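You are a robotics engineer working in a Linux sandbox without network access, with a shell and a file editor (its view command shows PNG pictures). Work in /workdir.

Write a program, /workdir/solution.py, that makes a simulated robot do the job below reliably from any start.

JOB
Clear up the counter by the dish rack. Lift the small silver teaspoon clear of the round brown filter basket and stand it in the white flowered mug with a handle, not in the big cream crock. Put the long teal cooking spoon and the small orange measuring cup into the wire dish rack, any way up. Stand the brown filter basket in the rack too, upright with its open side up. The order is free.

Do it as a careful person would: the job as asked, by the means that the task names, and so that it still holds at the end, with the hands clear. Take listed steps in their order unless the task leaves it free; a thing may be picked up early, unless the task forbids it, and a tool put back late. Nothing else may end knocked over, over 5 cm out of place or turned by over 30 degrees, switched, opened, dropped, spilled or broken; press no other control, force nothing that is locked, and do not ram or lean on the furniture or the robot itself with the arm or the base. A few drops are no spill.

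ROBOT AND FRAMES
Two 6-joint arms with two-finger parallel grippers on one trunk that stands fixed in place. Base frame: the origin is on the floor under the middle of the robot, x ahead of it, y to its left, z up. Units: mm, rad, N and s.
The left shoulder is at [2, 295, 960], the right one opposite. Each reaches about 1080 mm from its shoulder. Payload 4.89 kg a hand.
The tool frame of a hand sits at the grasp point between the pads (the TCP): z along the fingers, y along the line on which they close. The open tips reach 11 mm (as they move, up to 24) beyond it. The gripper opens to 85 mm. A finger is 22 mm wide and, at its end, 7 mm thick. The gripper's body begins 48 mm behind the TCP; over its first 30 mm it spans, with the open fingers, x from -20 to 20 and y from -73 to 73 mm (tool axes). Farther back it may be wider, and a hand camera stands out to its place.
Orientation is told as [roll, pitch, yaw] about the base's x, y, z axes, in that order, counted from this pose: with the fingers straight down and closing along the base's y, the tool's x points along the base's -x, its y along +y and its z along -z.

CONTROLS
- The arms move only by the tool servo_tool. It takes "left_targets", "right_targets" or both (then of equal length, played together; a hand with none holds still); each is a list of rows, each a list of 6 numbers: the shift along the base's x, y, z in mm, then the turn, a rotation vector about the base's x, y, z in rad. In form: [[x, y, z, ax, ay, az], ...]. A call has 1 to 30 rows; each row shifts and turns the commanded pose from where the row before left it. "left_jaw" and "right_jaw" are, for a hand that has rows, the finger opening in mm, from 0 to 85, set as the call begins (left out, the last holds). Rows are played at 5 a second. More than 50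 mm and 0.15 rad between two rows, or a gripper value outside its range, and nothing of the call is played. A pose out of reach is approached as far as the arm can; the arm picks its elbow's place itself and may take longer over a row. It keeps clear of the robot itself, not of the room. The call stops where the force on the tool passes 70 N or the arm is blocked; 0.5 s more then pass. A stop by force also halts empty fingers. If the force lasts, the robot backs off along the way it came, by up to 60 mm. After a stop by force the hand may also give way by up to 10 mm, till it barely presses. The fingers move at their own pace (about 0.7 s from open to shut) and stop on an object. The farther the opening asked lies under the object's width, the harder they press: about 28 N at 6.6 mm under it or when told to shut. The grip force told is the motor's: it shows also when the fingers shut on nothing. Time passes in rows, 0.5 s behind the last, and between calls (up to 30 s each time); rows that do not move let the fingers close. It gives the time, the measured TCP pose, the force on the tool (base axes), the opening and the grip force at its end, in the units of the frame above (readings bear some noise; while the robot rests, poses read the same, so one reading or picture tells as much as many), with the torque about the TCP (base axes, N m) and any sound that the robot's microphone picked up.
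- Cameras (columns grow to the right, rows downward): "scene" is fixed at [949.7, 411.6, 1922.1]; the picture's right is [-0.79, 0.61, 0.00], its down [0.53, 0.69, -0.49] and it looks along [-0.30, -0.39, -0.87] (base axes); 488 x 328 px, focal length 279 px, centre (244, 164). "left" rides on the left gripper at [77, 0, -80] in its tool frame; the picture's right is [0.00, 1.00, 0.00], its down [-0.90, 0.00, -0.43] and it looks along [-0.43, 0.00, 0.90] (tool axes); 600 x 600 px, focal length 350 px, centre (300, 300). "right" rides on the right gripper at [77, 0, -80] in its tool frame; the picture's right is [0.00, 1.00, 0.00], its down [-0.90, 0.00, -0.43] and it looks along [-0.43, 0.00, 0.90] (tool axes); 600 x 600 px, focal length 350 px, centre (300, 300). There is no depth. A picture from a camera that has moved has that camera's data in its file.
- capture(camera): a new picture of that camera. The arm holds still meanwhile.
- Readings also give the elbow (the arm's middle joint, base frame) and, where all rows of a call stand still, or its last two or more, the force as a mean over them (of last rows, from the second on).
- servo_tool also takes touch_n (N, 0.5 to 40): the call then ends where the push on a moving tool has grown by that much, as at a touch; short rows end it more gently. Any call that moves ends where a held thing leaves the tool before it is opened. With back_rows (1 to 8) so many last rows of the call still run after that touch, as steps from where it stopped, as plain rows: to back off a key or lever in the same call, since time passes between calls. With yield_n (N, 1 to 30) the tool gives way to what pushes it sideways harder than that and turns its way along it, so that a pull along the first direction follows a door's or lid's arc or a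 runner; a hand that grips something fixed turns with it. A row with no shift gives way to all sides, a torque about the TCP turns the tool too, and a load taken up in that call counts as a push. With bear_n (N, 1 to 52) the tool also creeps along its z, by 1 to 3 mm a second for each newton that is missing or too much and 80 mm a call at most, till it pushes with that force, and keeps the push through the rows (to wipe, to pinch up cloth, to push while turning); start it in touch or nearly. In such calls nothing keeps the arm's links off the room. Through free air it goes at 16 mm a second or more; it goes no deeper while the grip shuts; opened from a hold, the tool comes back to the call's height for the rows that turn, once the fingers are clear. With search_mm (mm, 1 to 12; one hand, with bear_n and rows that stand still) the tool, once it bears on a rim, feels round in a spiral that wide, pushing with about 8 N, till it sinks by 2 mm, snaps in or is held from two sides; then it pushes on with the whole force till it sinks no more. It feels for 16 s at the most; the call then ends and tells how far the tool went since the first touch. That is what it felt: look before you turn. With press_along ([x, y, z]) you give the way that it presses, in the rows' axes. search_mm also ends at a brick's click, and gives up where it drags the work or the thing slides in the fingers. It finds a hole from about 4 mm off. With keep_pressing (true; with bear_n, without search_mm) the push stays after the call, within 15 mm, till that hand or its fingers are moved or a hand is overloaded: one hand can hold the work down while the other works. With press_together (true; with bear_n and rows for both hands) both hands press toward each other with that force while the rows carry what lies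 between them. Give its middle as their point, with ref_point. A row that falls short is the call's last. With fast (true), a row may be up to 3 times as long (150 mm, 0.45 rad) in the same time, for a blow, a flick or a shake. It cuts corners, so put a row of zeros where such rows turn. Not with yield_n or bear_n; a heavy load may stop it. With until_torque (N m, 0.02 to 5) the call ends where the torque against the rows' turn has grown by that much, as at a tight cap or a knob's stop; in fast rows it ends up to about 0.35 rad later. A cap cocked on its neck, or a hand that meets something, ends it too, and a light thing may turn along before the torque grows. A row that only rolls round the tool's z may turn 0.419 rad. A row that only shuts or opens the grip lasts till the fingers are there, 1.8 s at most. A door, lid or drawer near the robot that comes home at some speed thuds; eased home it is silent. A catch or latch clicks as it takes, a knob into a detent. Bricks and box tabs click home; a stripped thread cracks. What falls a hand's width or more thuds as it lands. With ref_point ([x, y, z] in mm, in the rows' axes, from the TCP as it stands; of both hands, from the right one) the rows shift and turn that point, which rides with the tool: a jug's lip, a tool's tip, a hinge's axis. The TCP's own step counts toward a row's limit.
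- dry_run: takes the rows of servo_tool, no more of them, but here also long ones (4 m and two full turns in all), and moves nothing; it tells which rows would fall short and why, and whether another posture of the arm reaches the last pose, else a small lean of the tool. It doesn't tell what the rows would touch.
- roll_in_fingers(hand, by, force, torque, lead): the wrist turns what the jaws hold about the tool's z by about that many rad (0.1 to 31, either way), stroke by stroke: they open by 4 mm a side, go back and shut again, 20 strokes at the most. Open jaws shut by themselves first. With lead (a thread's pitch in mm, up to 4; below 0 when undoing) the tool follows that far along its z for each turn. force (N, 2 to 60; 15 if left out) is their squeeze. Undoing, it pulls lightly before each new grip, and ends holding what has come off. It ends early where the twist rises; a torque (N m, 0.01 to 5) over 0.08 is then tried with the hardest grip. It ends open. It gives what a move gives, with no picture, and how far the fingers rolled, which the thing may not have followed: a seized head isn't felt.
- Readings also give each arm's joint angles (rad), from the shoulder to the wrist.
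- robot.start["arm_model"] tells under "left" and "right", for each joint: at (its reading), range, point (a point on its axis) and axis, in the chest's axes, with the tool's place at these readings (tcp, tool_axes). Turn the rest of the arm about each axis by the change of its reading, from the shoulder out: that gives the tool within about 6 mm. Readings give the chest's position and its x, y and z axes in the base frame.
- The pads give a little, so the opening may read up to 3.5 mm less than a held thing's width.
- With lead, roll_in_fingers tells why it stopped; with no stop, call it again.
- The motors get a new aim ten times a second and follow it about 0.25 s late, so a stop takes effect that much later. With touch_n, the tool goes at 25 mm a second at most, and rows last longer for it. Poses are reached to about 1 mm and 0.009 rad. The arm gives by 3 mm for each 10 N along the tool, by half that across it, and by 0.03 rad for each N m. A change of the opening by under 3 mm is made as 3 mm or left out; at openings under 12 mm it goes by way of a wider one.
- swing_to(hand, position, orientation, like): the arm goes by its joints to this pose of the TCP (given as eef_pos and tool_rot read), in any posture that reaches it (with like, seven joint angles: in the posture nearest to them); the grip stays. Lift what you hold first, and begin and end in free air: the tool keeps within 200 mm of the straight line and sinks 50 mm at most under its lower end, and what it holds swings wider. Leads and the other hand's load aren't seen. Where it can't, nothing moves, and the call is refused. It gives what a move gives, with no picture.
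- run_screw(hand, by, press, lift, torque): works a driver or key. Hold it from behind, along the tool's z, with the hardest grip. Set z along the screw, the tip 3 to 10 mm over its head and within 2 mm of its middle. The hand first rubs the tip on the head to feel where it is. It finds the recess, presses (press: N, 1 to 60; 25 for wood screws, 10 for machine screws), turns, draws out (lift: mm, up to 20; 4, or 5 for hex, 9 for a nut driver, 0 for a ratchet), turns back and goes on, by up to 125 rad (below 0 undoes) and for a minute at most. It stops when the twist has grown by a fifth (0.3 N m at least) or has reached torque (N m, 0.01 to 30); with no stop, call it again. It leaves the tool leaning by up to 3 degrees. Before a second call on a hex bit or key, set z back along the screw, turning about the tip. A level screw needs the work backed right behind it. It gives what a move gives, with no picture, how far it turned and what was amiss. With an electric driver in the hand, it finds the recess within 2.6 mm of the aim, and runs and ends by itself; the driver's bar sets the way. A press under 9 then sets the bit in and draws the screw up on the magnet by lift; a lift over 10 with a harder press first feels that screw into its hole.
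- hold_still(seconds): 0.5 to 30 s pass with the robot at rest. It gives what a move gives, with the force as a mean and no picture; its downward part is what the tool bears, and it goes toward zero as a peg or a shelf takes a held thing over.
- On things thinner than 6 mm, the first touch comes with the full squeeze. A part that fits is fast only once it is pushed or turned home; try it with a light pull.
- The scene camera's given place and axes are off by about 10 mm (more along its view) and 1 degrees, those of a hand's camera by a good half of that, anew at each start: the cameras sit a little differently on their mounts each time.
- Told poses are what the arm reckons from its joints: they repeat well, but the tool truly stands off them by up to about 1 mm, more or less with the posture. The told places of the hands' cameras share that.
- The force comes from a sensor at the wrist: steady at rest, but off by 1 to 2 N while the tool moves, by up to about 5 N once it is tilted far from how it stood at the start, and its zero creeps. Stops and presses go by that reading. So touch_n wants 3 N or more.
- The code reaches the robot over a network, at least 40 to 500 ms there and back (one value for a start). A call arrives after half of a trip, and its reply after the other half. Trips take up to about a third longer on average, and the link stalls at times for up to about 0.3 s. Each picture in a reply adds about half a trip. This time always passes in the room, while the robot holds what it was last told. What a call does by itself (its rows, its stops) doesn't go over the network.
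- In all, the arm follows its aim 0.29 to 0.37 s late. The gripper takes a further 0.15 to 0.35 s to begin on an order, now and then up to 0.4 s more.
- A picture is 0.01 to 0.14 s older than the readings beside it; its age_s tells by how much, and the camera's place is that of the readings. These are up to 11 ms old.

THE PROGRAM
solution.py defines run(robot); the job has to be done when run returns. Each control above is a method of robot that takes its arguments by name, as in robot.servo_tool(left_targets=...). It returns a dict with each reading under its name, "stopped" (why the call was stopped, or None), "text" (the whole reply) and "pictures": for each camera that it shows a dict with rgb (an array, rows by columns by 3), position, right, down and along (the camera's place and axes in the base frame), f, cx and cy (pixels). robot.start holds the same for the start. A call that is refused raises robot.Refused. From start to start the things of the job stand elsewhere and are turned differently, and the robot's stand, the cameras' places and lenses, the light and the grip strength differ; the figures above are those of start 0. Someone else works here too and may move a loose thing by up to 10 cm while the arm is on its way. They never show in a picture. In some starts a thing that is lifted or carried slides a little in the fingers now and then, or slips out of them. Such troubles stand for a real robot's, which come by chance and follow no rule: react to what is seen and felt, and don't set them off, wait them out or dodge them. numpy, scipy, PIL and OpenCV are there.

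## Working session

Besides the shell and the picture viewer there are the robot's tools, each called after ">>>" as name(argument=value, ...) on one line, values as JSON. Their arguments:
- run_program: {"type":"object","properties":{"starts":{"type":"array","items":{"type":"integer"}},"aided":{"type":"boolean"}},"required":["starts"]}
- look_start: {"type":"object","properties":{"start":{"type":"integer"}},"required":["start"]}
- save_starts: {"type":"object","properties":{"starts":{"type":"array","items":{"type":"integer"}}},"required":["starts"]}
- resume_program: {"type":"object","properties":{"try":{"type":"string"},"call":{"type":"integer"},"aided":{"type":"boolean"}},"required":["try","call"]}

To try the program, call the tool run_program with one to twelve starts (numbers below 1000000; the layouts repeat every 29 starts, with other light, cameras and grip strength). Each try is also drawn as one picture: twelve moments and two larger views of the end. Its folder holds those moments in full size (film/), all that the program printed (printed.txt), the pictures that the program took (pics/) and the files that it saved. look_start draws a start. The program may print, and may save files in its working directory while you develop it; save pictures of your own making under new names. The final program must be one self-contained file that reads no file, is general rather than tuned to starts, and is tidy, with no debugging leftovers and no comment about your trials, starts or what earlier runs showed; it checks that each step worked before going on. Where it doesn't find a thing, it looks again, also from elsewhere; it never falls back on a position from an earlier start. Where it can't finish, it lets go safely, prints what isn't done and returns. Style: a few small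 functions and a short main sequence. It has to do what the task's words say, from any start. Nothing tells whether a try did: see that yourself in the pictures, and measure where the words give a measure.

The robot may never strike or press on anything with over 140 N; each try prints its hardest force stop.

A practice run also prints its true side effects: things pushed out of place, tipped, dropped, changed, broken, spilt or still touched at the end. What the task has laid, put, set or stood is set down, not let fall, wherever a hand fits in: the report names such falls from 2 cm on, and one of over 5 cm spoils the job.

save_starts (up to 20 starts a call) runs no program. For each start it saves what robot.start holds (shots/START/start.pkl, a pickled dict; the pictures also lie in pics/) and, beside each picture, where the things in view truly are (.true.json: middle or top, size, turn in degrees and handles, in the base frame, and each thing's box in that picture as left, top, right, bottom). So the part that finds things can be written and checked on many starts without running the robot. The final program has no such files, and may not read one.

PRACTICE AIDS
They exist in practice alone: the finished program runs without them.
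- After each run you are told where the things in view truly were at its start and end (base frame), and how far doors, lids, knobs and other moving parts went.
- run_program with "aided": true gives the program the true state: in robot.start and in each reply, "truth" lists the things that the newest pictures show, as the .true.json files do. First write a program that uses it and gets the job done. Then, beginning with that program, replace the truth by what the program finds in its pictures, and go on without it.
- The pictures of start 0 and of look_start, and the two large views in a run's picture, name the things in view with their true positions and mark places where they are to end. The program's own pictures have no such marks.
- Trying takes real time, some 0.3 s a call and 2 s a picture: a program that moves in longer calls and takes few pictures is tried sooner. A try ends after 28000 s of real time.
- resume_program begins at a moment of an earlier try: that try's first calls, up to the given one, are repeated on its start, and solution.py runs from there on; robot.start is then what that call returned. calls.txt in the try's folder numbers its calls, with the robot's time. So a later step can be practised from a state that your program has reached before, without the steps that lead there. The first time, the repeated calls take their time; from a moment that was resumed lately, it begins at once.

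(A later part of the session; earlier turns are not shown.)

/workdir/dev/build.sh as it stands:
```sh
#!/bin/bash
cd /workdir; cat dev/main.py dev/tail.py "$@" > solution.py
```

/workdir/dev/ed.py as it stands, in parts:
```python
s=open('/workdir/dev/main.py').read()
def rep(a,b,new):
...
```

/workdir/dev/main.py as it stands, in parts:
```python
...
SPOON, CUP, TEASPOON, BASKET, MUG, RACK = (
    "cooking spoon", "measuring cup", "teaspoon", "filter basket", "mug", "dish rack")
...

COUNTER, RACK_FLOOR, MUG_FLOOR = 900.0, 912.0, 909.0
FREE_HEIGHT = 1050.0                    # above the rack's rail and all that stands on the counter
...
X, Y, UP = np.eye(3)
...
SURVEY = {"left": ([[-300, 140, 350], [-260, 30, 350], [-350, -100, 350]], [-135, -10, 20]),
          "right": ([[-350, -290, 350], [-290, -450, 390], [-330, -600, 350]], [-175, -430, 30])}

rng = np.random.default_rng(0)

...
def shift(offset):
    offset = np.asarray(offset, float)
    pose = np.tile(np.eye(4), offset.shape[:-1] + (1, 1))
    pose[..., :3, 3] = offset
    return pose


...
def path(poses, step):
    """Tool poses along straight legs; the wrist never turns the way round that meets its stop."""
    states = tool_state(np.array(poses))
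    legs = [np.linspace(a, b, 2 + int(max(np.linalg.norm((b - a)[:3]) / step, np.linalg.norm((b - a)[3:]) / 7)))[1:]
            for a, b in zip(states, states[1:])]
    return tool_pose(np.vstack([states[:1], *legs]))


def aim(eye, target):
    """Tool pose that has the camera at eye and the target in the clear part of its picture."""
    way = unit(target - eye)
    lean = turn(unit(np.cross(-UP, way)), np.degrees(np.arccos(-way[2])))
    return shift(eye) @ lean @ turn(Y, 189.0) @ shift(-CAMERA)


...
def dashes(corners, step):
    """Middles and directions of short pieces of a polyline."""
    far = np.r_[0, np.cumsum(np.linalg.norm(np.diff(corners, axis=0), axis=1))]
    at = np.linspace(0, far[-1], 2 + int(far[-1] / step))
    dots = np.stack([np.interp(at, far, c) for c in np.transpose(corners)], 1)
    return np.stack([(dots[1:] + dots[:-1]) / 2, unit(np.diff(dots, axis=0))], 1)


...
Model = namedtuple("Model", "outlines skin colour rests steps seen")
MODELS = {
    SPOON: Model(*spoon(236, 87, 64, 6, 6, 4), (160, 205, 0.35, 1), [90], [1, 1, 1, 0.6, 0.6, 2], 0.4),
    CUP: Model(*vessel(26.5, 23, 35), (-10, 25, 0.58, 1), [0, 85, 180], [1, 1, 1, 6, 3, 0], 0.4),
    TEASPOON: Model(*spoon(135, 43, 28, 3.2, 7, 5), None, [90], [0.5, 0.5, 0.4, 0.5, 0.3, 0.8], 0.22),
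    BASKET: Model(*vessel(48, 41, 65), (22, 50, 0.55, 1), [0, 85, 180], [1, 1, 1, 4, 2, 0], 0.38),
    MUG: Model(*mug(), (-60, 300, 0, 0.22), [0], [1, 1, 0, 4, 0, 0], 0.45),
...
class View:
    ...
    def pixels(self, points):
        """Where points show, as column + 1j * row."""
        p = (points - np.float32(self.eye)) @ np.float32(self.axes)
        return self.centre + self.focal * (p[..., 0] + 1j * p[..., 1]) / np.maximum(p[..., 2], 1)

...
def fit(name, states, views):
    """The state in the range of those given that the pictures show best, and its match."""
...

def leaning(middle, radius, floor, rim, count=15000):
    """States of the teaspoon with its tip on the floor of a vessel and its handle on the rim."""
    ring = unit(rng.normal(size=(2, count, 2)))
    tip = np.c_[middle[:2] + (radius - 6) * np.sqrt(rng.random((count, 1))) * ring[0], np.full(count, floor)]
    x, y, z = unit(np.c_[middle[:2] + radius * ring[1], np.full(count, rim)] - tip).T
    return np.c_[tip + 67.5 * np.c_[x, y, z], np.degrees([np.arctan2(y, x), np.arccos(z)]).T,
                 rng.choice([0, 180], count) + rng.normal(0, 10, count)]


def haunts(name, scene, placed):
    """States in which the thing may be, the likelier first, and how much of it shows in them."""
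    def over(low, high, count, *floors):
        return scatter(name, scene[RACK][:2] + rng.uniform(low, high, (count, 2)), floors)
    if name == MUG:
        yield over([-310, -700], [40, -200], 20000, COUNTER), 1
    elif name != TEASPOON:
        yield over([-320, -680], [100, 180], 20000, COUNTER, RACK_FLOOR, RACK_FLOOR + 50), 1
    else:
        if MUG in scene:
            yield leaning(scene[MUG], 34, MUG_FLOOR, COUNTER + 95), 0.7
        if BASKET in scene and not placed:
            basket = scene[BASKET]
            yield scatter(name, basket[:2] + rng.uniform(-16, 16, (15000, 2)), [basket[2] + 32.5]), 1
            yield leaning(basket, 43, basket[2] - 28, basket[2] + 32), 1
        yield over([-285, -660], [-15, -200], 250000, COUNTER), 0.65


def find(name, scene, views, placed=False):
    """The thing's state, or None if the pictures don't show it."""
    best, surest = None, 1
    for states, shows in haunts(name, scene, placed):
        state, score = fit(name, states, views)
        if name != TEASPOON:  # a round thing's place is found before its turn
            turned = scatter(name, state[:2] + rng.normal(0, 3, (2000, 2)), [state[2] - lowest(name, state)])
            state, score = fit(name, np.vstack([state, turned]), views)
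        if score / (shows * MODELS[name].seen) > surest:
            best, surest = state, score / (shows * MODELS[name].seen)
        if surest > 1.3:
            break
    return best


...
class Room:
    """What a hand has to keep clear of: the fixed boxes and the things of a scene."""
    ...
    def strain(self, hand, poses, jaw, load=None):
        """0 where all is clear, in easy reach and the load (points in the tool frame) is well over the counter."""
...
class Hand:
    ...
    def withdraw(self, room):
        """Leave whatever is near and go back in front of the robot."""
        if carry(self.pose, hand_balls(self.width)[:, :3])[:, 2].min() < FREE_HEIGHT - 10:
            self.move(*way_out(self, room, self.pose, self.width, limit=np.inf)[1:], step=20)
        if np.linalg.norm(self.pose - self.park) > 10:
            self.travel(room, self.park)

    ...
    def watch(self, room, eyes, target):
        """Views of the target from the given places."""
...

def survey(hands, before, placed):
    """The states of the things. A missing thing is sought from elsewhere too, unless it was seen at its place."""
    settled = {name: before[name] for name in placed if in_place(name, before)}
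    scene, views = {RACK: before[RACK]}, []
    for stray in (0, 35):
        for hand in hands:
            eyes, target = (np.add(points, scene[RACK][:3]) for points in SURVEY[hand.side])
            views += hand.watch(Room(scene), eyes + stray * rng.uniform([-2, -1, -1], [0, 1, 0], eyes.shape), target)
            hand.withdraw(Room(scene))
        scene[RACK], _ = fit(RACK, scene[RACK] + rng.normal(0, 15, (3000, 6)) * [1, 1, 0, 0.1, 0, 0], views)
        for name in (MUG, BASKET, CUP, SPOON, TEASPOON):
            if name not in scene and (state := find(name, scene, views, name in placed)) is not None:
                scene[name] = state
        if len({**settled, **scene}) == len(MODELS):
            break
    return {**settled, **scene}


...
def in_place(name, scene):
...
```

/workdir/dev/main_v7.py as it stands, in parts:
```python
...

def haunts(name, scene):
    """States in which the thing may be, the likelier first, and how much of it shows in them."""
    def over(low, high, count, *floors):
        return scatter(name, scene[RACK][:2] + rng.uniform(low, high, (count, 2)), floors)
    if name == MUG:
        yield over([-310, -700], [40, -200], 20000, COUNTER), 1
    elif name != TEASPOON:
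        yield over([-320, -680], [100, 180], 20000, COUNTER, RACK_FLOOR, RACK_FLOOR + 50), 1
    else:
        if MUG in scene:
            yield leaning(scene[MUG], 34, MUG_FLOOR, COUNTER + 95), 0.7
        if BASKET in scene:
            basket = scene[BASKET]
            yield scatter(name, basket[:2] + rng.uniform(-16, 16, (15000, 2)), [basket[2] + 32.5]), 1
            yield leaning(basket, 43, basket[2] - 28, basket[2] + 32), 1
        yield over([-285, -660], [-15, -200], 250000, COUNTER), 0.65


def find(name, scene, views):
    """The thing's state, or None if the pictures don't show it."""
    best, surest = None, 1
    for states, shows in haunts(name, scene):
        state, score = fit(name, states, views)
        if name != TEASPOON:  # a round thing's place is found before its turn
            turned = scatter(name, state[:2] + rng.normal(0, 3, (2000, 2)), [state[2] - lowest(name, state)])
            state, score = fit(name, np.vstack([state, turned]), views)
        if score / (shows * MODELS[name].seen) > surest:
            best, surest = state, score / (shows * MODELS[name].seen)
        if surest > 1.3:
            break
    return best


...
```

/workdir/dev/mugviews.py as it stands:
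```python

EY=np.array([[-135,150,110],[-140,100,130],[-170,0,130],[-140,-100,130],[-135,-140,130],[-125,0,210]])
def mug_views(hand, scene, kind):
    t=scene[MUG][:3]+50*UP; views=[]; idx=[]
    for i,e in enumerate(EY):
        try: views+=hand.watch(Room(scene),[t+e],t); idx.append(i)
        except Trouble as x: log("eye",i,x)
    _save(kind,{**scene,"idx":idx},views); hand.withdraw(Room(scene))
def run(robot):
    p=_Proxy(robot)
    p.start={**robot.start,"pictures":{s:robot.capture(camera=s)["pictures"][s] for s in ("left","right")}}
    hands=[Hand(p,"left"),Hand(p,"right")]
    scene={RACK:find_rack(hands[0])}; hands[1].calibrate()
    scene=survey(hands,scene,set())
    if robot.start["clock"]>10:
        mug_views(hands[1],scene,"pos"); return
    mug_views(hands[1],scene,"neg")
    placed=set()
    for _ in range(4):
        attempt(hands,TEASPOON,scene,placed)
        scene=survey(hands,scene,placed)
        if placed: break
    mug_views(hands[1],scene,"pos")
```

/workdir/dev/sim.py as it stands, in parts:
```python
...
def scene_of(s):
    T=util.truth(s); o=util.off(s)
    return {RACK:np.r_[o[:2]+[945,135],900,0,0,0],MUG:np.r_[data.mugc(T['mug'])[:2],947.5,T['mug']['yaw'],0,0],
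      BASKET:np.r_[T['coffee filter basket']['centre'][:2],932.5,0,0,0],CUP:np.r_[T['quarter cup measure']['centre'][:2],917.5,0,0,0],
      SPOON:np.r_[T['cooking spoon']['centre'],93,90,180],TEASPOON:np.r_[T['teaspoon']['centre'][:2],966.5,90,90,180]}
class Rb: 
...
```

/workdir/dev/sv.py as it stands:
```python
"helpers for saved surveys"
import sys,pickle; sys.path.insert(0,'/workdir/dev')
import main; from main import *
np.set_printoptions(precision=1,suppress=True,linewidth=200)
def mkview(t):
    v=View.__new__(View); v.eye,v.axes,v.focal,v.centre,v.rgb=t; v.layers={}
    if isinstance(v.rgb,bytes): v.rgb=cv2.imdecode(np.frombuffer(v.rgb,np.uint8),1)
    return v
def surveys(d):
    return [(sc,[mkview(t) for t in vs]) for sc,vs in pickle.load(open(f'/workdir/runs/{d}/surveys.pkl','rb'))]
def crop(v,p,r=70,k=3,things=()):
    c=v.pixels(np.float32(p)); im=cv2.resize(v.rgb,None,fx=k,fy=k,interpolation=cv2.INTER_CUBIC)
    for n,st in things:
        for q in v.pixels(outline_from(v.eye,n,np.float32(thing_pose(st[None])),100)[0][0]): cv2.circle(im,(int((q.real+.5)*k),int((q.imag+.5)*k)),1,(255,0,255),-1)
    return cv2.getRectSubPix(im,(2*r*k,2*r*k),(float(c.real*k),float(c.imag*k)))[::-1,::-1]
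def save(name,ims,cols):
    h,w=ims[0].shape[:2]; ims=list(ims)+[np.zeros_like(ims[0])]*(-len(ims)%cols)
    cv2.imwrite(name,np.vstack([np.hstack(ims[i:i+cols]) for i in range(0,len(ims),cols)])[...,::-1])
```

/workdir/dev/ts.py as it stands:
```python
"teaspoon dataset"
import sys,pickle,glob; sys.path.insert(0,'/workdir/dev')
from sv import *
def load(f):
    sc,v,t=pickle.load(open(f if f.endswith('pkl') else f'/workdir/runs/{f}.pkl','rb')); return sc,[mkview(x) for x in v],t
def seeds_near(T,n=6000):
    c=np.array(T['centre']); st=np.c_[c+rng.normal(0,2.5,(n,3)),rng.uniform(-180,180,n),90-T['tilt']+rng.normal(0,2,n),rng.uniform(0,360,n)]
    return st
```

```bash
cd /workdir && cp dev/main.py solution.py; cat > dev/mv.py <<'E'
import sys,glob; sys.path.insert(0,'/workdir/dev')
from ts import *
def sheet(fs,out='/tmp/a.png'):
    rows=[]
    for f in fs:
        sc,V,T=load(f); row=[]
        for v in V:
            p=v.pixels(np.float32(sc[MUG][:3]+50*UP)); x,y=int(p.real),int(p.imag)
            im=np.pad(v.rgb,((150,150),(150,150),(0,0)))[y+40:y+260,x+40:x+260][::-1,::-1]
            row.append(im)
        row+=[np.zeros_like(row[0])]*(6-len(row)); rows.append(np.hstack(row))
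    cv2.imwrite(out,np.vstack(rows)[...,::-1])
if __name__=='__main__': sheet(sys.argv[1:])
E
python3 dev/mv.py runs/03[234]_*/pos*.pkl; grep -h "eye" runs/03[234]_*/log.txt
```

```text
(no output)
```

View /tmp/a.png

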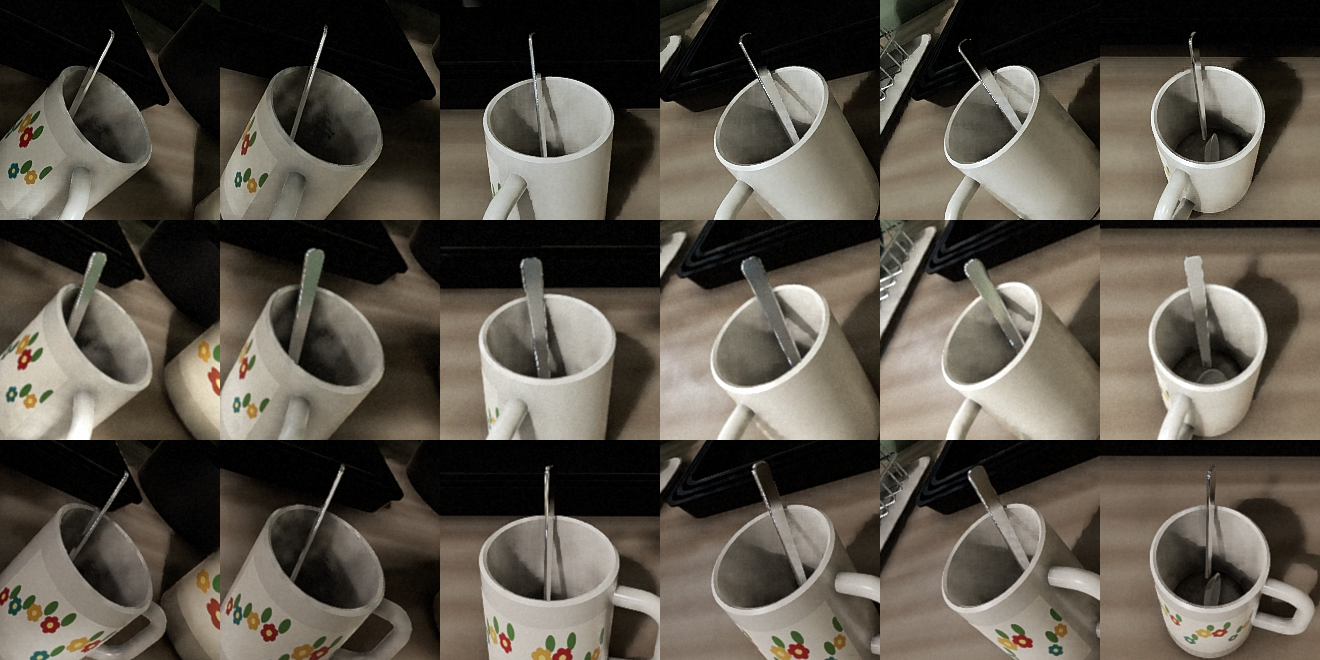

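```bash
cd /workdir && dev/build.sh dev/mugviews.py
```

```text
(no output)
```

>>> run_program(starts=[241,242,244,245,248,254,258,259], aided=true)

```text
start 241: the program ran to its end; ended at 253 s after 102 calls; force stops 0; side effects: none; picture: runs/035_start241/film.png
truly, at the start (base frame, mm): teaspoon middle [910.0, -192.0, 969.0], turned 180.0 degrees; mug middle [890.0, -415.0, 948.0], turned 107.0 degrees; cooking spoon middle [745.0, 47.0, 911.0], turned -177.0 degrees; dish rack top [955.0, 85.0, 911.0], turned 180.0 degrees; coffee filter basket middle [910.0, -190.0, 933.0], turned 180.0 degrees; quarter cup measure middle [719.0, -271.0, 918.0], turned 127.0 degrees
truly, at the end (base frame, mm): teaspoon middle [912.0, -434.0, 965.0], turned 85.0 degrees; mug middle [890.0, -415.0, 948.0], turned 107.0 degrees; cooking spoon middle [745.0, 47.0, 911.0], turned -177.0 degrees; dish rack top [955.0, 85.0, 911.0], turned 180.0 degrees; coffee filter basket middle [910.0, -190.0, 933.0], turned 180.0 degrees; quarter cup measure middle [719.0, -271.0, 918.0], turned 127.0 degrees
truly, parts that move: glass cupboard left door turns from 0 (shut) to 95 (open) degrees: 0 at the start, 0 to 0 on the way, 0 at the end

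start 242: the program ran to its end; ended at 249 s after 102 calls; force stops 0; side effects: none; picture: runs/035_start242/film.png
truly, at the start (base frame, mm): teaspoon middle [860.0, -142.0, 969.0], turned 180.0 degrees; mug middle [766.0, -444.0, 948.0], turned 22.0 degrees; cooking spoon middle [695.0, 97.0, 911.0], turned -177.0 degrees; dish rack top [905.0, 135.0, 911.0], turned 180.0 degrees; coffee filter basket middle [860.0, -140.0, 933.0], turned 180.0 degrees; quarter cup measure middle [664.0, -284.0, 918.0], turned 153.0 degrees
truly, at the end (base frame, mm): teaspoon middle [765.0, -455.0, 965.0], turned 86.0 degrees; mug middle [766.0, -444.0, 948.0], turned 22.0 degrees; cooking spoon middle [695.0, 97.0, 911.0], turned -177.0 degrees; dish rack top [905.0, 135.0, 911.0], turned 180.0 degrees; coffee filter basket middle [860.0, -140.0, 933.0], turned 180.0 degrees; quarter cup measure middle [664.0, -284.0, 918.0], turned 153.0 degrees
truly, parts that move: glass cupboard left door turns from 0 (shut) to 95 (open) degrees: 0 at the start, 0 to 0 on the way, 0 at the end; glass cupboard right door turns from 0 (shut) to 95 (open) degrees: 0 at the start, 0 to 0 on the way, 0 at the end

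start 244: the program ran to its end; ended at 235 s after 102 calls; force stops 0; side effects: none; picture: runs/035_start244/film.png
truly, at the start (base frame, mm): teaspoon middle [860.0, -141.0, 969.0], turned 180.0 degrees; mug middle [784.0, -358.0, 948.0], turned -109.0 degrees; cooking spoon middle [695.0, 97.0, 911.0], turned -177.0 degrees; dish rack top [905.0, 135.0, 911.0], turned 180.0 degrees; coffee filter basket middle [860.0, -140.0, 933.0], turned 180.0 degrees; quarter cup measure middle [751.0, -223.0, 918.0], turned -44.0 degrees
truly, at the end (base frame, mm): teaspoon middle [805.0, -344.0, 965.0], turned 73.0 degrees; mug middle [784.0, -358.0, 948.0], turned -109.0 degrees; cooking spoon middle [695.0, 97.0, 911.0], turned -177.0 degrees; dish rack top [905.0, 135.0, 911.0], turned 180.0 degrees; coffee filter basket middle [860.0, -140.0, 933.0], turned 180.0 degrees; quarter cup measure middle [751.0, -223.0, 918.0], turned -44.0 degrees
truly, parts that move: glass cupboard left door turns from 0 (shut) to 95 (open) degrees: 0 at the start, 0 to 0 on the way, 0 at the end

start 245: the program ran to its end; ended at 262 s after 102 calls; force stops 0; side effects: none; picture: runs/035_start245/film.png
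truly, at the start (base frame, mm): teaspoon middle [860.0, -191.0, 969.0], turned 180.0 degrees; mug middle [811.0, -468.0, 948.0], turned 109.0 degrees; cooking spoon middle [695.0, 47.0, 911.0], turned -177.0 degrees; dish rack top [905.0, 85.0, 911.0], turned 180.0 degrees; coffee filter basket middle [860.0, -190.0, 933.0], turned 180.0 degrees; quarter cup measure middle [708.0, -218.0, 918.0], turned 1.0 degrees
truly, at the end (base frame, mm): teaspoon middle [831.0, -488.0, 964.0], turned 87.0 degrees; mug middle [811.0, -468.0, 948.0], turned 109.0 degrees; cooking spoon middle [695.0, 47.0, 911.0], turned -177.0 degrees; dish rack top [905.0, 85.0, 911.0], turned 180.0 degrees; coffee filter basket middle [860.0, -190.0, 933.0], turned 180.0 degrees; quarter cup measure middle [708.0, -218.0, 918.0], turned 1.0 degrees
truly, parts that move: glass cupboard left door turns from 0 (shut) to 95 (open) degrees: 0 at the start, 0 to 0 on the way, 0 at the end; glass cupboard right door turns from 0 (shut) to 95 (open) degrees: 0 at the start, 0 to 0 on the way, 0 at the end

start 248: the program ran to its end; ended at 226 s after 102 calls; force stops 0; side effects: none; picture: runs/035_start248/film.png
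truly, at the start (base frame, mm): teaspoon middle [810.0, -191.0, 969.0], turned 180.0 degrees; mug middle [645.0, -423.0, 948.0], turned -26.0 degrees; cooking spoon middle [645.0, 47.0, 911.0], turned -177.0 degrees; dish rack top [855.0, 85.0, 911.0], turned 180.0 degrees; coffee filter basket middle [810.0, -190.0, 933.0], turned 180.0 degrees; quarter cup measure middle [601.0, -222.0, 918.0], turned 85.0 degrees
truly, at the end (base frame, mm): teaspoon middle [644.0, -413.0, 967.0], turned 63.0 degrees; mug middle [645.0, -423.0, 948.0], turned -26.0 degrees; cooking spoon middle [645.0, 47.0, 911.0], turned -177.0 degrees; dish rack top [855.0, 85.0, 911.0], turned 180.0 degrees; coffee filter basket middle [809.0, -192.0, 933.0], turned -179.0 degrees; quarter cup measure middle [601.0, -222.0, 918.0], turned 85.0 degrees; glass cupboard left door middle [838.0, -376.0, 1459.0], turned to 0.0 degrees (shut 0.0, open 95.0)
truly, parts that move: glass cupboard left door turns from 0 (shut) to 95 (open) degrees: 0 at the start, 0 to 0 on the way, 0 at the end

start 254: the program ran to its end; ended at 246 s after 102 calls; force stops 0; side effects: none; picture: runs/035_start254/film.png
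truly, at the start (base frame, mm): teaspoon middle [810.0, -141.0, 969.0], turned 180.0 degrees; mug middle [644.0, -426.0, 948.0], turned 87.0 degrees; cooking spoon middle [645.0, 97.0, 911.0], turned -177.0 degrees; dish rack top [855.0, 135.0, 911.0], turned 180.0 degrees; coffee filter basket middle [810.0, -140.0, 933.0], turned 180.0 degrees; quarter cup measure middle [600.0, -174.0, 918.0], turned 155.0 degrees
truly, at the end (base frame, mm): teaspoon middle [658.0, -446.0, 964.0], turned 96.0 degrees; mug middle [644.0, -426.0, 948.0], turned 87.0 degrees; cooking spoon middle [645.0, 97.0, 911.0], turned -177.0 degrees; dish rack top [855.0, 135.0, 911.0], turned 180.0 degrees; coffee filter basket middle [810.0, -140.0, 933.0], turned 180.0 degrees; quarter cup measure middle [600.0, -174.0, 918.0], turned 155.0 degrees; glass cupboard left door middle [838.0, -326.0, 1459.0], turned to 0.0 degrees (shut 0.0, open 95.0); peppercorns jar middle [615.0, -620.0, 943.0], turned -150.0 degrees
truly, parts that move: glass cupboard left door turns from 0 (shut) to 95 (open) degrees: 0 at the start, 0 to 0 on the way, 0 at the end

start 258: the program ran to its end; ended at 225 s after 102 calls; force stops 0; side effects: none; picture: runs/035_start258/film.png
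truly, at the start (base frame, mm): teaspoon middle [810.0, -141.0, 969.0], turned 180.0 degrees; mug middle [614.0, -406.0, 948.0], turned -77.0 degrees; cooking spoon middle [645.0, 97.0, 911.0], turned -177.0 degrees; dish rack top [855.0, 135.0, 911.0], turned 180.0 degrees; coffee filter basket middle [810.0, -140.0, 933.0], turned 180.0 degrees; quarter cup measure middle [676.0, -201.0, 918.0], turned -174.0 degrees
truly, at the end (base frame, mm): teaspoon middle [628.0, -390.0, 966.0], turned 79.0 degrees; mug middle [614.0, -406.0, 948.0], turned -77.0 degrees; cooking spoon middle [645.0, 97.0, 911.0], turned -177.0 degrees; dish rack top [855.0, 135.0, 911.0], turned 180.0 degrees; coffee filter basket middle [810.0, -140.0, 933.0], turned 180.0 degrees; quarter cup measure middle [676.0, -201.0, 918.0], turned -174.0 degrees; glass cupboard left door middle [838.0, -326.0, 1459.0], turned to 0.0 degrees (shut 0.0, open 95.0); peppercorns jar middle [615.0, -620.0, 943.0], turned -150.0 degrees
truly, parts that move: glass cupboard left door turns from 0 (shut) to 95 (open) degrees: 0 at the start, 0 to 0 on the way, 0 at the end; towel drawer slides from 0 (shut) to 402 (open) mm: -0 at the start, -0 to -0 on the way, -0 at the end

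start 259: the program ran to its end; ended at 237 s after 102 calls; force stops 0; side effects: none; picture: runs/035_start259/film.png
truly, at the start (base frame, mm): teaspoon middle [810.0, -141.0, 969.0], turned 180.0 degrees; mug middle [803.0, -441.0, 948.0], turned -23.0 degrees; cooking spoon middle [645.0, 97.0, 911.0], turned -177.0 degrees; dish rack top [855.0, 135.0, 911.0], turned 180.0 degrees; coffee filter basket middle [810.0, -140.0, 933.0], turned 180.0 degrees; quarter cup measure middle [620.0, -180.0, 918.0], turned 116.0 degrees
truly, at the end (base frame, mm): teaspoon middle [803.0, -430.0, 967.0], turned 126.0 degrees; mug middle [803.0, -441.0, 948.0], turned -23.0 degrees; cooking spoon middle [645.0, 97.0, 911.0], turned -177.0 degrees; dish rack top [855.0, 135.0, 911.0], turned 180.0 degrees; coffee filter basket middle [810.0, -140.0, 933.0], turned 180.0 degrees; quarter cup measure middle [620.0, -180.0, 918.0], turned 116.0 degrees; glass cupboard left door middle [838.0, -326.0, 1459.0], turned to 0.0 degrees (shut 0.0, open 95.0); peppercorns jar middle [615.0, -620.0, 943.0], turned -150.0 degrees
truly, parts that move: glass cupboard left door turns from 0 (shut) to 95 (open) degrees: 0 at the start, 0 to 0 on the way, 0 at the end; glass cupboard right door turns from 0 (shut) to 95 (open) degrees: 0 at the start, 0 to 0 on the way, 0 at the end
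```

```bash
cd /workdir && cp dev/main.py solution.py; cat > dev/mv2.py <<'E'
import sys,glob; sys.path.insert(0,'/workdir/dev')
from ts import *
import main
from multiprocessing import Pool
line=dashes([[0,0,0],[0,0,67]],2)
MODELS['handle']=Model([line],line[:,0],None,[90],[0.5,0.5,0.4,0.5,0.3,0],0.4)
SETS=[(1,2,3),(0,2,4),(0,4,5),(0,2,4,5)]
def one(f):
    sc,V,T=load(f); out=[]
    for name in (TEASPOON,'handle'):
        for S in SETS:
            vs=[v for v,i in zip(V,sc['idx']) if i in S]
            st=leaning(sc[MUG],34,MUG_FLOOR,COUNTER+95)
            if name==TEASPOON: st[:,5]=rng.uniform(0,360,len(st))
            s,m=fit(name,st,vs); out.append(m)
    return f,len(V),out
if __name__=='__main__':
    fs=sorted(glob.glob('/workdir/runs/03[2-9]_*/neg*.pkl'))+sorted(glob.glob('/workdir/runs/03[2-9]_*/pos*.pkl'))
    with Pool(3) as p:
        for f,n,o in p.imap(one,fs): print(f[14:],n,' '.join('%.2f'%x+(' |' if i==3 else '') for i,x in enumerate(o)))
E
nproc; time python3 dev/mv2.py; grep -h "eye" runs/035_*/log.txt
```

```text
2
035_start241/neg02.pkl 6 0.09 0.10 0.09 0.08 | 0.55 0.35 0.53 0.37
035_start242/neg02.pkl 6 0.07 0.06 0.07 0.00 | 0.53 0.46 0.57 0.37
035_start244/neg02.pkl 6 0.02 0.06 0.09 0.00 | 0.50 0.41 0.55 0.41
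035_start245/neg02.pkl 6 0.09 0.09 0.12 0.08 | 0.51 0.40 0.55 0.55
035_start248/neg02.pkl 6 0.10 0.06 0.08 0.01 | 0.60 0.50 0.53 0.38
035_start254/neg02.pkl 6 0.06 0.09 0.11 0.09 | 0.53 0.45 0.49 0.41
035_start258/neg02.pkl 6 0.09 0.03 0.07 0.04 | 0.55 0.48 0.55 0.39
035_start259/neg02.pkl 6 0.06 0.04 0.10 0.04 | 0.45 0.41 0.55 0.46
032_start237/pos02.pkl 6 0.20 0.16 0.18 0.16 | 0.79 0.76 0.77 0.76
033_start234/pos02.pkl 6 0.24 0.23 0.25 0.24 | 0.62 0.60 0.58 0.60
034_start238/pos02.pkl 6 0.23 0.19 0.22 0.22 | 0.77 0.73 0.73 0.73
035_start241/pos06.pkl 6 0.33 0.29 0.32 0.31 | 0.76 0.73 0.71 0.71
035_start242/pos06.pkl 6 0.33 0.25 0.25 0.25 | 0.79 0.68 0.61 0.64
035_start244/pos06.pkl 6 0.32 0.28 0.30 0.29 | 0.74 0.72 0.69 0.70
035_start245/pos06.pkl 6 0.27 0.20 0.26 0.23 | 0.69 0.60 0.58 0.54
035_start248/pos06.pkl 6 0.31 0.29 0.28 0.28 | 0.75 0.73 0.72 0.72
035_start254/pos06.pkl 6 0.22 0.19 0.22 0.20 | 0.61 0.60 0.59 0.57
035_start258/pos06.pkl 6 0.30 0.29 0.28 0.28 | 0.75 0.75 0.68 0.70
035_start259/pos06.pkl 6 0.32 0.27 0.27 0.28 | 0.69 0.61 0.58 0.62
real	1m3.236s
user	2m1.951s
sys	0m0.400s
```

```bash
cd /workdir && cat > dev/mv3.py <<'E'
import sys,glob,re; sys.path.insert(0,'/workdir/dev')
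from ts import *
import main
from multiprocessing import Pool
def one(f):
    sc,V,T=load(f); n=int(f[-6:-4]); _,F,_=load(f[:-9]+'survey%02d.pkl'%(n-1)); C=V[1:4]; out=[]
    for vs in (F,F+C,C):
        for anyspin in (0,1):
            st=leaning(sc[MUG],34,MUG_FLOOR,COUNTER+95)
            if anyspin: st[:,5]=rng.uniform(0,360,len(st))
            s,m=fit(TEASPOON,st,vs); out.append(m)
    sc.pop('idx')
    H=list(haunts(TEASPOON,sc,False))[1:]
    for vs in (F,F+C):
        out+=[fit(TEASPOON,st,vs)[1] for st,_ in H]
    return f,len(V),out
if __name__=='__main__':
    fs=sorted(glob.glob('/workdir/runs/03[2-9]_*/neg*.pkl'))+sorted(glob.glob('/workdir/runs/03[2-9]_*/pos*.pkl'))
    with Pool(2) as p:
        for f,n,o in p.imap(one,fs): print(f[14:],n,' '.join('%.2f'%x+(' |' if i in (1,3,5,8) else '') for i,x in enumerate(o)))
E
time python3 dev/mv3.py
```

```text
035_start241/neg02.pkl 6 0.07 0.07 | 0.06 0.06 | 0.02 0.07 | 0.41 0.18 0.10 | 0.40 0.15 0.10
035_start242/neg02.pkl 6 0.08 0.10 | 0.00 0.01 | 0.05 0.07 | 0.35 0.16 0.10 | 0.35 0.16 0.13
035_start244/neg02.pkl 6 0.05 0.12 | 0.00 0.04 | 0.00 0.02 | 0.41 0.16 0.10 | 0.42 0.20 0.11
035_start245/neg02.pkl 6 0.06 0.12 | 0.09 0.08 | 0.04 0.08 | 0.38 0.19 0.08 | 0.37 0.18 0.08
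035_start248/neg02.pkl 6 0.11 0.14 | 0.00 0.00 | 0.09 0.05 | 0.37 0.18 0.10 | 0.35 0.19 0.13
035_start254/neg02.pkl 6 0.10 0.18 | 0.00 0.00 | 0.07 0.08 | 0.37 0.18 0.10 | 0.35 0.19 0.13
035_start258/neg02.pkl 6 0.10 0.11 | 0.00 0.00 | 0.05 0.06 | 0.38 0.20 0.11 | 0.36 0.18 0.14
035_start259/neg02.pkl 6 0.07 0.07 | 0.08 0.09 | 0.05 0.10 | 0.25 0.16 0.09 | 0.27 0.16 0.09
032_start237/pos02.pkl 6 0.08 0.12 | 0.14 0.15 | 0.14 0.20 | 0.05 0.16 0.09 | 0.05 0.16 0.13
033_start234/pos02.pkl 6 0.17 0.17 | 0.20 0.20 | 0.24 0.24 | 0.09 0.10 0.09 | 0.09 0.08 0.10
034_start238/pos02.pkl 6 0.12 0.10 | 0.09 0.17 | 0.14 0.22 | 0.06 0.16 0.08 | 0.05 0.19 0.08
035_start241/pos06.pkl 6 0.28 0.28 | 0.30 0.30 | 0.33 0.33 | 0.00 0.15 0.10 | 0.01 0.16 0.10
035_start242/pos06.pkl 6 0.26 0.26 | 0.29 0.29 | 0.33 0.33 | 0.02 0.15 0.11 | 0.03 0.17 0.12
035_start244/pos06.pkl 6 0.21 0.21 | 0.28 0.28 | 0.33 0.32 | 0.01 0.15 0.13 | 0.06 0.20 0.10
035_start245/pos06.pkl 6 0.27 0.27 | 0.26 0.26 | 0.27 0.27 | 0.08 0.18 0.08 | 0.09 0.18 0.08
035_start248/pos06.pkl 6 0.34 0.34 | 0.30 0.30 | 0.31 0.31 | 0.00 0.18 0.11 | 0.07 0.17 0.12
035_start254/pos06.pkl 6 0.33 0.33 | 0.23 0.23 | 0.22 0.22 | 0.09 0.19 0.10 | 0.08 0.20 0.13
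035_start258/pos06.pkl 6 0.40 0.40 | 0.31 0.31 | 0.30 0.30 | 0.03 0.19 0.11 | 0.05 0.18 0.13
035_start259/pos06.pkl 6 0.21 0.21 | 0.26 0.26 | 0.32 0.32 | 0.05 0.15 0.11 | 0.07 0.16 0.10
real	5m11.479s
user	9m47.392s
sys	0m1.358s
```

```bash
cd /workdir && cat dev/ed.py && cat > /tmp/e.py <<'E'
s=open('/workdir/dev/main.py').read()
def r(a,b):
    global s
    assert s.count(a)==1,(s.count(a),a); s=s.replace(a,b)
r('''          "right": ([[-350, -290, 350], [-290, -450, 390], [-330, -600, 350]], [-175, -430, 30])}
''','''          "right": ([[-350, -290, 350], [-290, -450, 390], [-330, -600, 350]], [-175, -430, 30])}
MUG_EYES = np.array([[-140, 100, 135], [-170, 0, 135], [-140, -100, 135]])  # from the middle of its rim
''')
r('''def leaning(middle, radius, floor, rim, count=15000):
    """States of the teaspoon with its tip on the floor of a vessel and its handle on the rim."""
''','''def leaning(middle, radius, floor, rim, roll, count=15000):
    """States of the teaspoon with its tip on a vessel's floor and its handle on the rim, about roll off flat."""
''')
r("rng.choice([0, 180], count) + rng.normal(0, 10, count)]","rng.choice([0, 180], count) + rng.normal(0, roll, count)]")
r("def haunts(name, scene, placed):","def haunts(name, scene):")
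r('''        if MUG in scene:
            yield leaning(scene[MUG], 34, MUG_FLOOR, COUNTER + 95), 0.7
        if BASKET in scene and not placed:
''','''        if BASKET in scene:
''')
r("yield leaning(basket, 43, basket[2] - 28, basket[2] + 32), 1","yield leaning(basket, 43, basket[2] - 28, basket[2] + 32, 10), 1")
r("def find(name, scene, views, placed=False):","def find(name, scene, views):")
r("for states, shows in haunts(name, scene, placed):","for states, shows in haunts(name, scene):")
r('''def survey(hands, before, placed):
''','''def look_into_mug(hand, scene):
    """The teaspoon's state if it stands in the mug, else None; there it shows surely only from near by."""
    rim = np.r_[scene[MUG][:2], MUG_RIM]
    eyes = rim + MUG_EYES + rng.uniform(-10, 10, MUG_EYES.shape)
    eyes[:, 0] = np.minimum(eyes[:, 0], scene[RACK][0] - 240)  # in front of the cupboard
    views = hand.watch(Room(scene), eyes, rim)
    hand.withdraw(Room(scene))
    state, score = fit(TEASPOON, leaning(rim, 34, MUG_FLOOR, MUG_RIM, 90), views)
    return state if score > 0.7 * MODELS[TEASPOON].seen else None


def find_teaspoon(hand, scene, views, placed):
    """The teaspoon's state or None. Once set down, it is sought in the mug first and no longer at the basket."""
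    state = None if placed else find(TEASPOON, scene, views)
    if state is None and MUG in scene:
        state = look_into_mug(hand, scene)
    if state is None and placed:
        state = find(TEASPOON, {RACK: scene[RACK]}, views)
    return state


def survey(hands, before, placed):
''')
r('''        for name in (MUG, BASKET, CUP, SPOON, TEASPOON):
            if name not in scene and (state := find(name, scene, views, name in placed)) is not None:
                scene[name] = state
''','''        for name in (MUG, BASKET, CUP, SPOON):
            if name not in scene and (state := find(name, scene, views)) is not None:
                scene[name] = state
        if TEASPOON not in scene and (state := find_teaspoon(hands[1], scene, views, TEASPOON in placed)) is not None:
            scene[TEASPOON] = state
''')
r("COUNTER, RACK_FLOOR, MUG_FLOOR = 900.0, 912.0, 909.0","COUNTER, RACK_FLOOR, MUG_FLOOR, MUG_RIM = 900.0, 912.0, 909.0, 995.0")
open('/workdir/dev/main.py','w').write(s)
E
python3 /tmp/e.py; diff dev/main_v9.py dev/main.py | grep -c '^[<>]'; awk 'length>120' dev/main.py
cat > /tmp/m.py <<'E'
import sys; sys.path.insert(0,'/workdir/dev')
from sim import *
def go(h,room,a,b,jaw):
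    det=[shift([-back,0,up]) for back in (0,60,140) for up in (0,50)]
    return min(room.strain(h,path([a,d@a,d@b,b],12)[1:],jaw).max() for d in det)
for s in (1,4,5,9,16):
    sc=scene_of(s); h=Hand(Rb(s),'right'); print(s,sc[RACK][:2])
    for y in (-690,-600,-500,-400,-300,-210):
        row=[]
        for x in (-315,-285,-200,-100,-50,0,45):
            sc[MUG][:2]=sc[RACK][:2]+[x,y]; room=Room(sc); rim=np.r_[sc[MUG][:2],MUG_RIM]; w=0
            for k in range(2):
                eyes=rim+MUG_EYES+rng.uniform(-10,10,(3,3)); eyes[:,0]=np.minimum(eyes[:,0],sc[RACK][0]-240)
                P=[h.park,*[aim(e,rim) for e in eyes],h.park]
                w=max(w,*[go(h,room,a,b,(85,26)[k]) for a,b in zip(P,P[1:])])
            row.append(w)
        print('  ',y,np.array(row))
E
python3 /tmp/m.py
```

```text
s=open('/workdir/dev/main.py').read()
def rep(a,b,new):
    global s
    i=s.index(a); j=s.index(b,i) if b else len(s); s=s[:i]+new+s[j:]
def sub(a,b):
    global s
    assert s.count(a)==1,(a,s.count(a)); s=s.replace(a,b)
def done(): open('/workdir/dev/main.py','w').write(s)
48
1 [895. 135.]
   -690 [0 0 0 0 0 0 0]
   -600 [0 0 0 0 0 0 0]
   -500 [0 0 0 0 0 0 0]
   -400 [0 0 0 0 0 0 0]
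   -300 [0 0 0 0 0 0 0]
   -210 [0 0 0 0 0 0 0]
4 [945.  85.]
   -690 [0 0 0 0 0 0 0]
   -600 [0 0 0 0 0 0 0]
   -500 [0 0 0 0 0 0 0]
   -400 [0 0 0 0 0 0 0]
   -300 [0 0 0 0 0 0 0]
   -210 [0 0 0 0 0 0 0]
5 [945. 185.]
   -690 [0 0 0 0 0 0 0]
   -600 [0 0 0 0 0 0 0]
   -500 [0 0 0 0 0 0 0]
   -400 [0 0 0 0 0 0 0]
   -300 [0 0 0 0 0 0 0]
   -210 [ 0.  0.  0. 72.  0.  0.  0.]
9 [995.  85.]
   -690 [0 0 0 0 0 0 0]
   -600 [0 0 0 0 0 0 0]
   -500 [0 0 0 0 0 0 0]
   -400 [0 0 0 0 0 0 0]
   -300 [0 0 0 0 0 0 0]
   -210 [0 0 0 0 0 0 0]
16 [895.  85.]
   -690 [0 0 0 0 0 0 0]
   -600 [0 0 0 0 0 0 0]
   -500 [0 0 0 0 0 0 0]
   -400 [0 0 0 0 0 0 0]
   -300 [0 0 0 0 0 0 0]
   -210 [0 0 0 0 0 0 0]
```

```bash
cd /workdir && cp dev/main.py dev/main_v10.py && cp dev/main.py solution.py && cat > /tmp/m.py <<'E'
import sys,glob; sys.path.insert(0,'/workdir/dev')
from ts import *
for k in ('neg','pos'):
  for f in sorted(glob.glob(f'/workdir/runs/03[2-5]_*/{k}*.pkl')):
    sc,V,T=load(f); rim=np.r_[sc[MUG][:2],MUG_RIM]; o=[]
    for _ in range(3):
        s,m=fit(TEASPOON,leaning(rim,34,MUG_FLOOR,MUG_RIM,90),V[1:4]); o.append('%.2f %d'%(m,in_place(TEASPOON,{**sc,TEASPOON:s})))
    print(f[14:],o, np.round(s[:3]-T[TEASPOON]['centre']) if k=='pos' else '')
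E
python3 /tmp/m.py; python3 -m pyflakes solution.py 2>&1 | head
```

```text
035_start241/neg02.pkl ['0.09 1', '0.09 1', '0.09 1'] 
035_start242/neg02.pkl ['0.08 1', '0.08 1', '0.07 1'] 
035_start244/neg02.pkl ['0.08 1', '0.00 1', '0.04 1'] 
035_start245/neg02.pkl ['0.07 1', '0.08 1', '0.07 1'] 
035_start248/neg02.pkl ['0.09 0', '0.06 1', '0.08 1'] 
035_start254/neg02.pkl ['0.07 1', '0.05 1', '0.07 0'] 
035_start258/neg02.pkl ['0.05 1', '0.05 1', '0.06 1'] 
035_start259/neg02.pkl ['0.06 1', '0.08 0', '0.07 1'] 
032_start237/pos02.pkl ['0.20 1', '0.20 1', '0.20 1'] [ 3.  2. -1.]
033_start234/pos02.pkl ['0.24 1', '0.24 1', '0.24 1'] [ 4.  3. -0.]
034_start238/pos02.pkl ['0.23 1', '0.23 1', '0.23 1'] [ 4.  4. -1.]
035_start241/pos06.pkl ['0.33 1', '0.32 1', '0.33 1'] [ 1. -1. -1.]
035_start242/pos06.pkl ['0.33 1', '0.33 1', '0.33 1'] [ 4. -2.  0.]
035_start244/pos06.pkl ['0.33 1', '0.33 1', '0.33 1'] [ 4. -3. -1.]
035_start245/pos06.pkl ['0.27 1', '0.27 1', '0.27 1'] [ 2.  0. -1.]
035_start248/pos06.pkl ['0.31 1', '0.31 1', '0.31 1'] [ 2. -1.  1.]
035_start254/pos06.pkl ['0.22 1', '0.22 1', '0.22 1'] [2. 1. 0.]
035_start258/pos06.pkl ['0.30 1', '0.30 1', '0.30 1'] [ 1. -1. -2.]
035_start259/pos06.pkl ['0.32 1', '0.32 1', '0.32 1'] [ 2.  1. -0.]
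python3.13: No module named pyflakes
```

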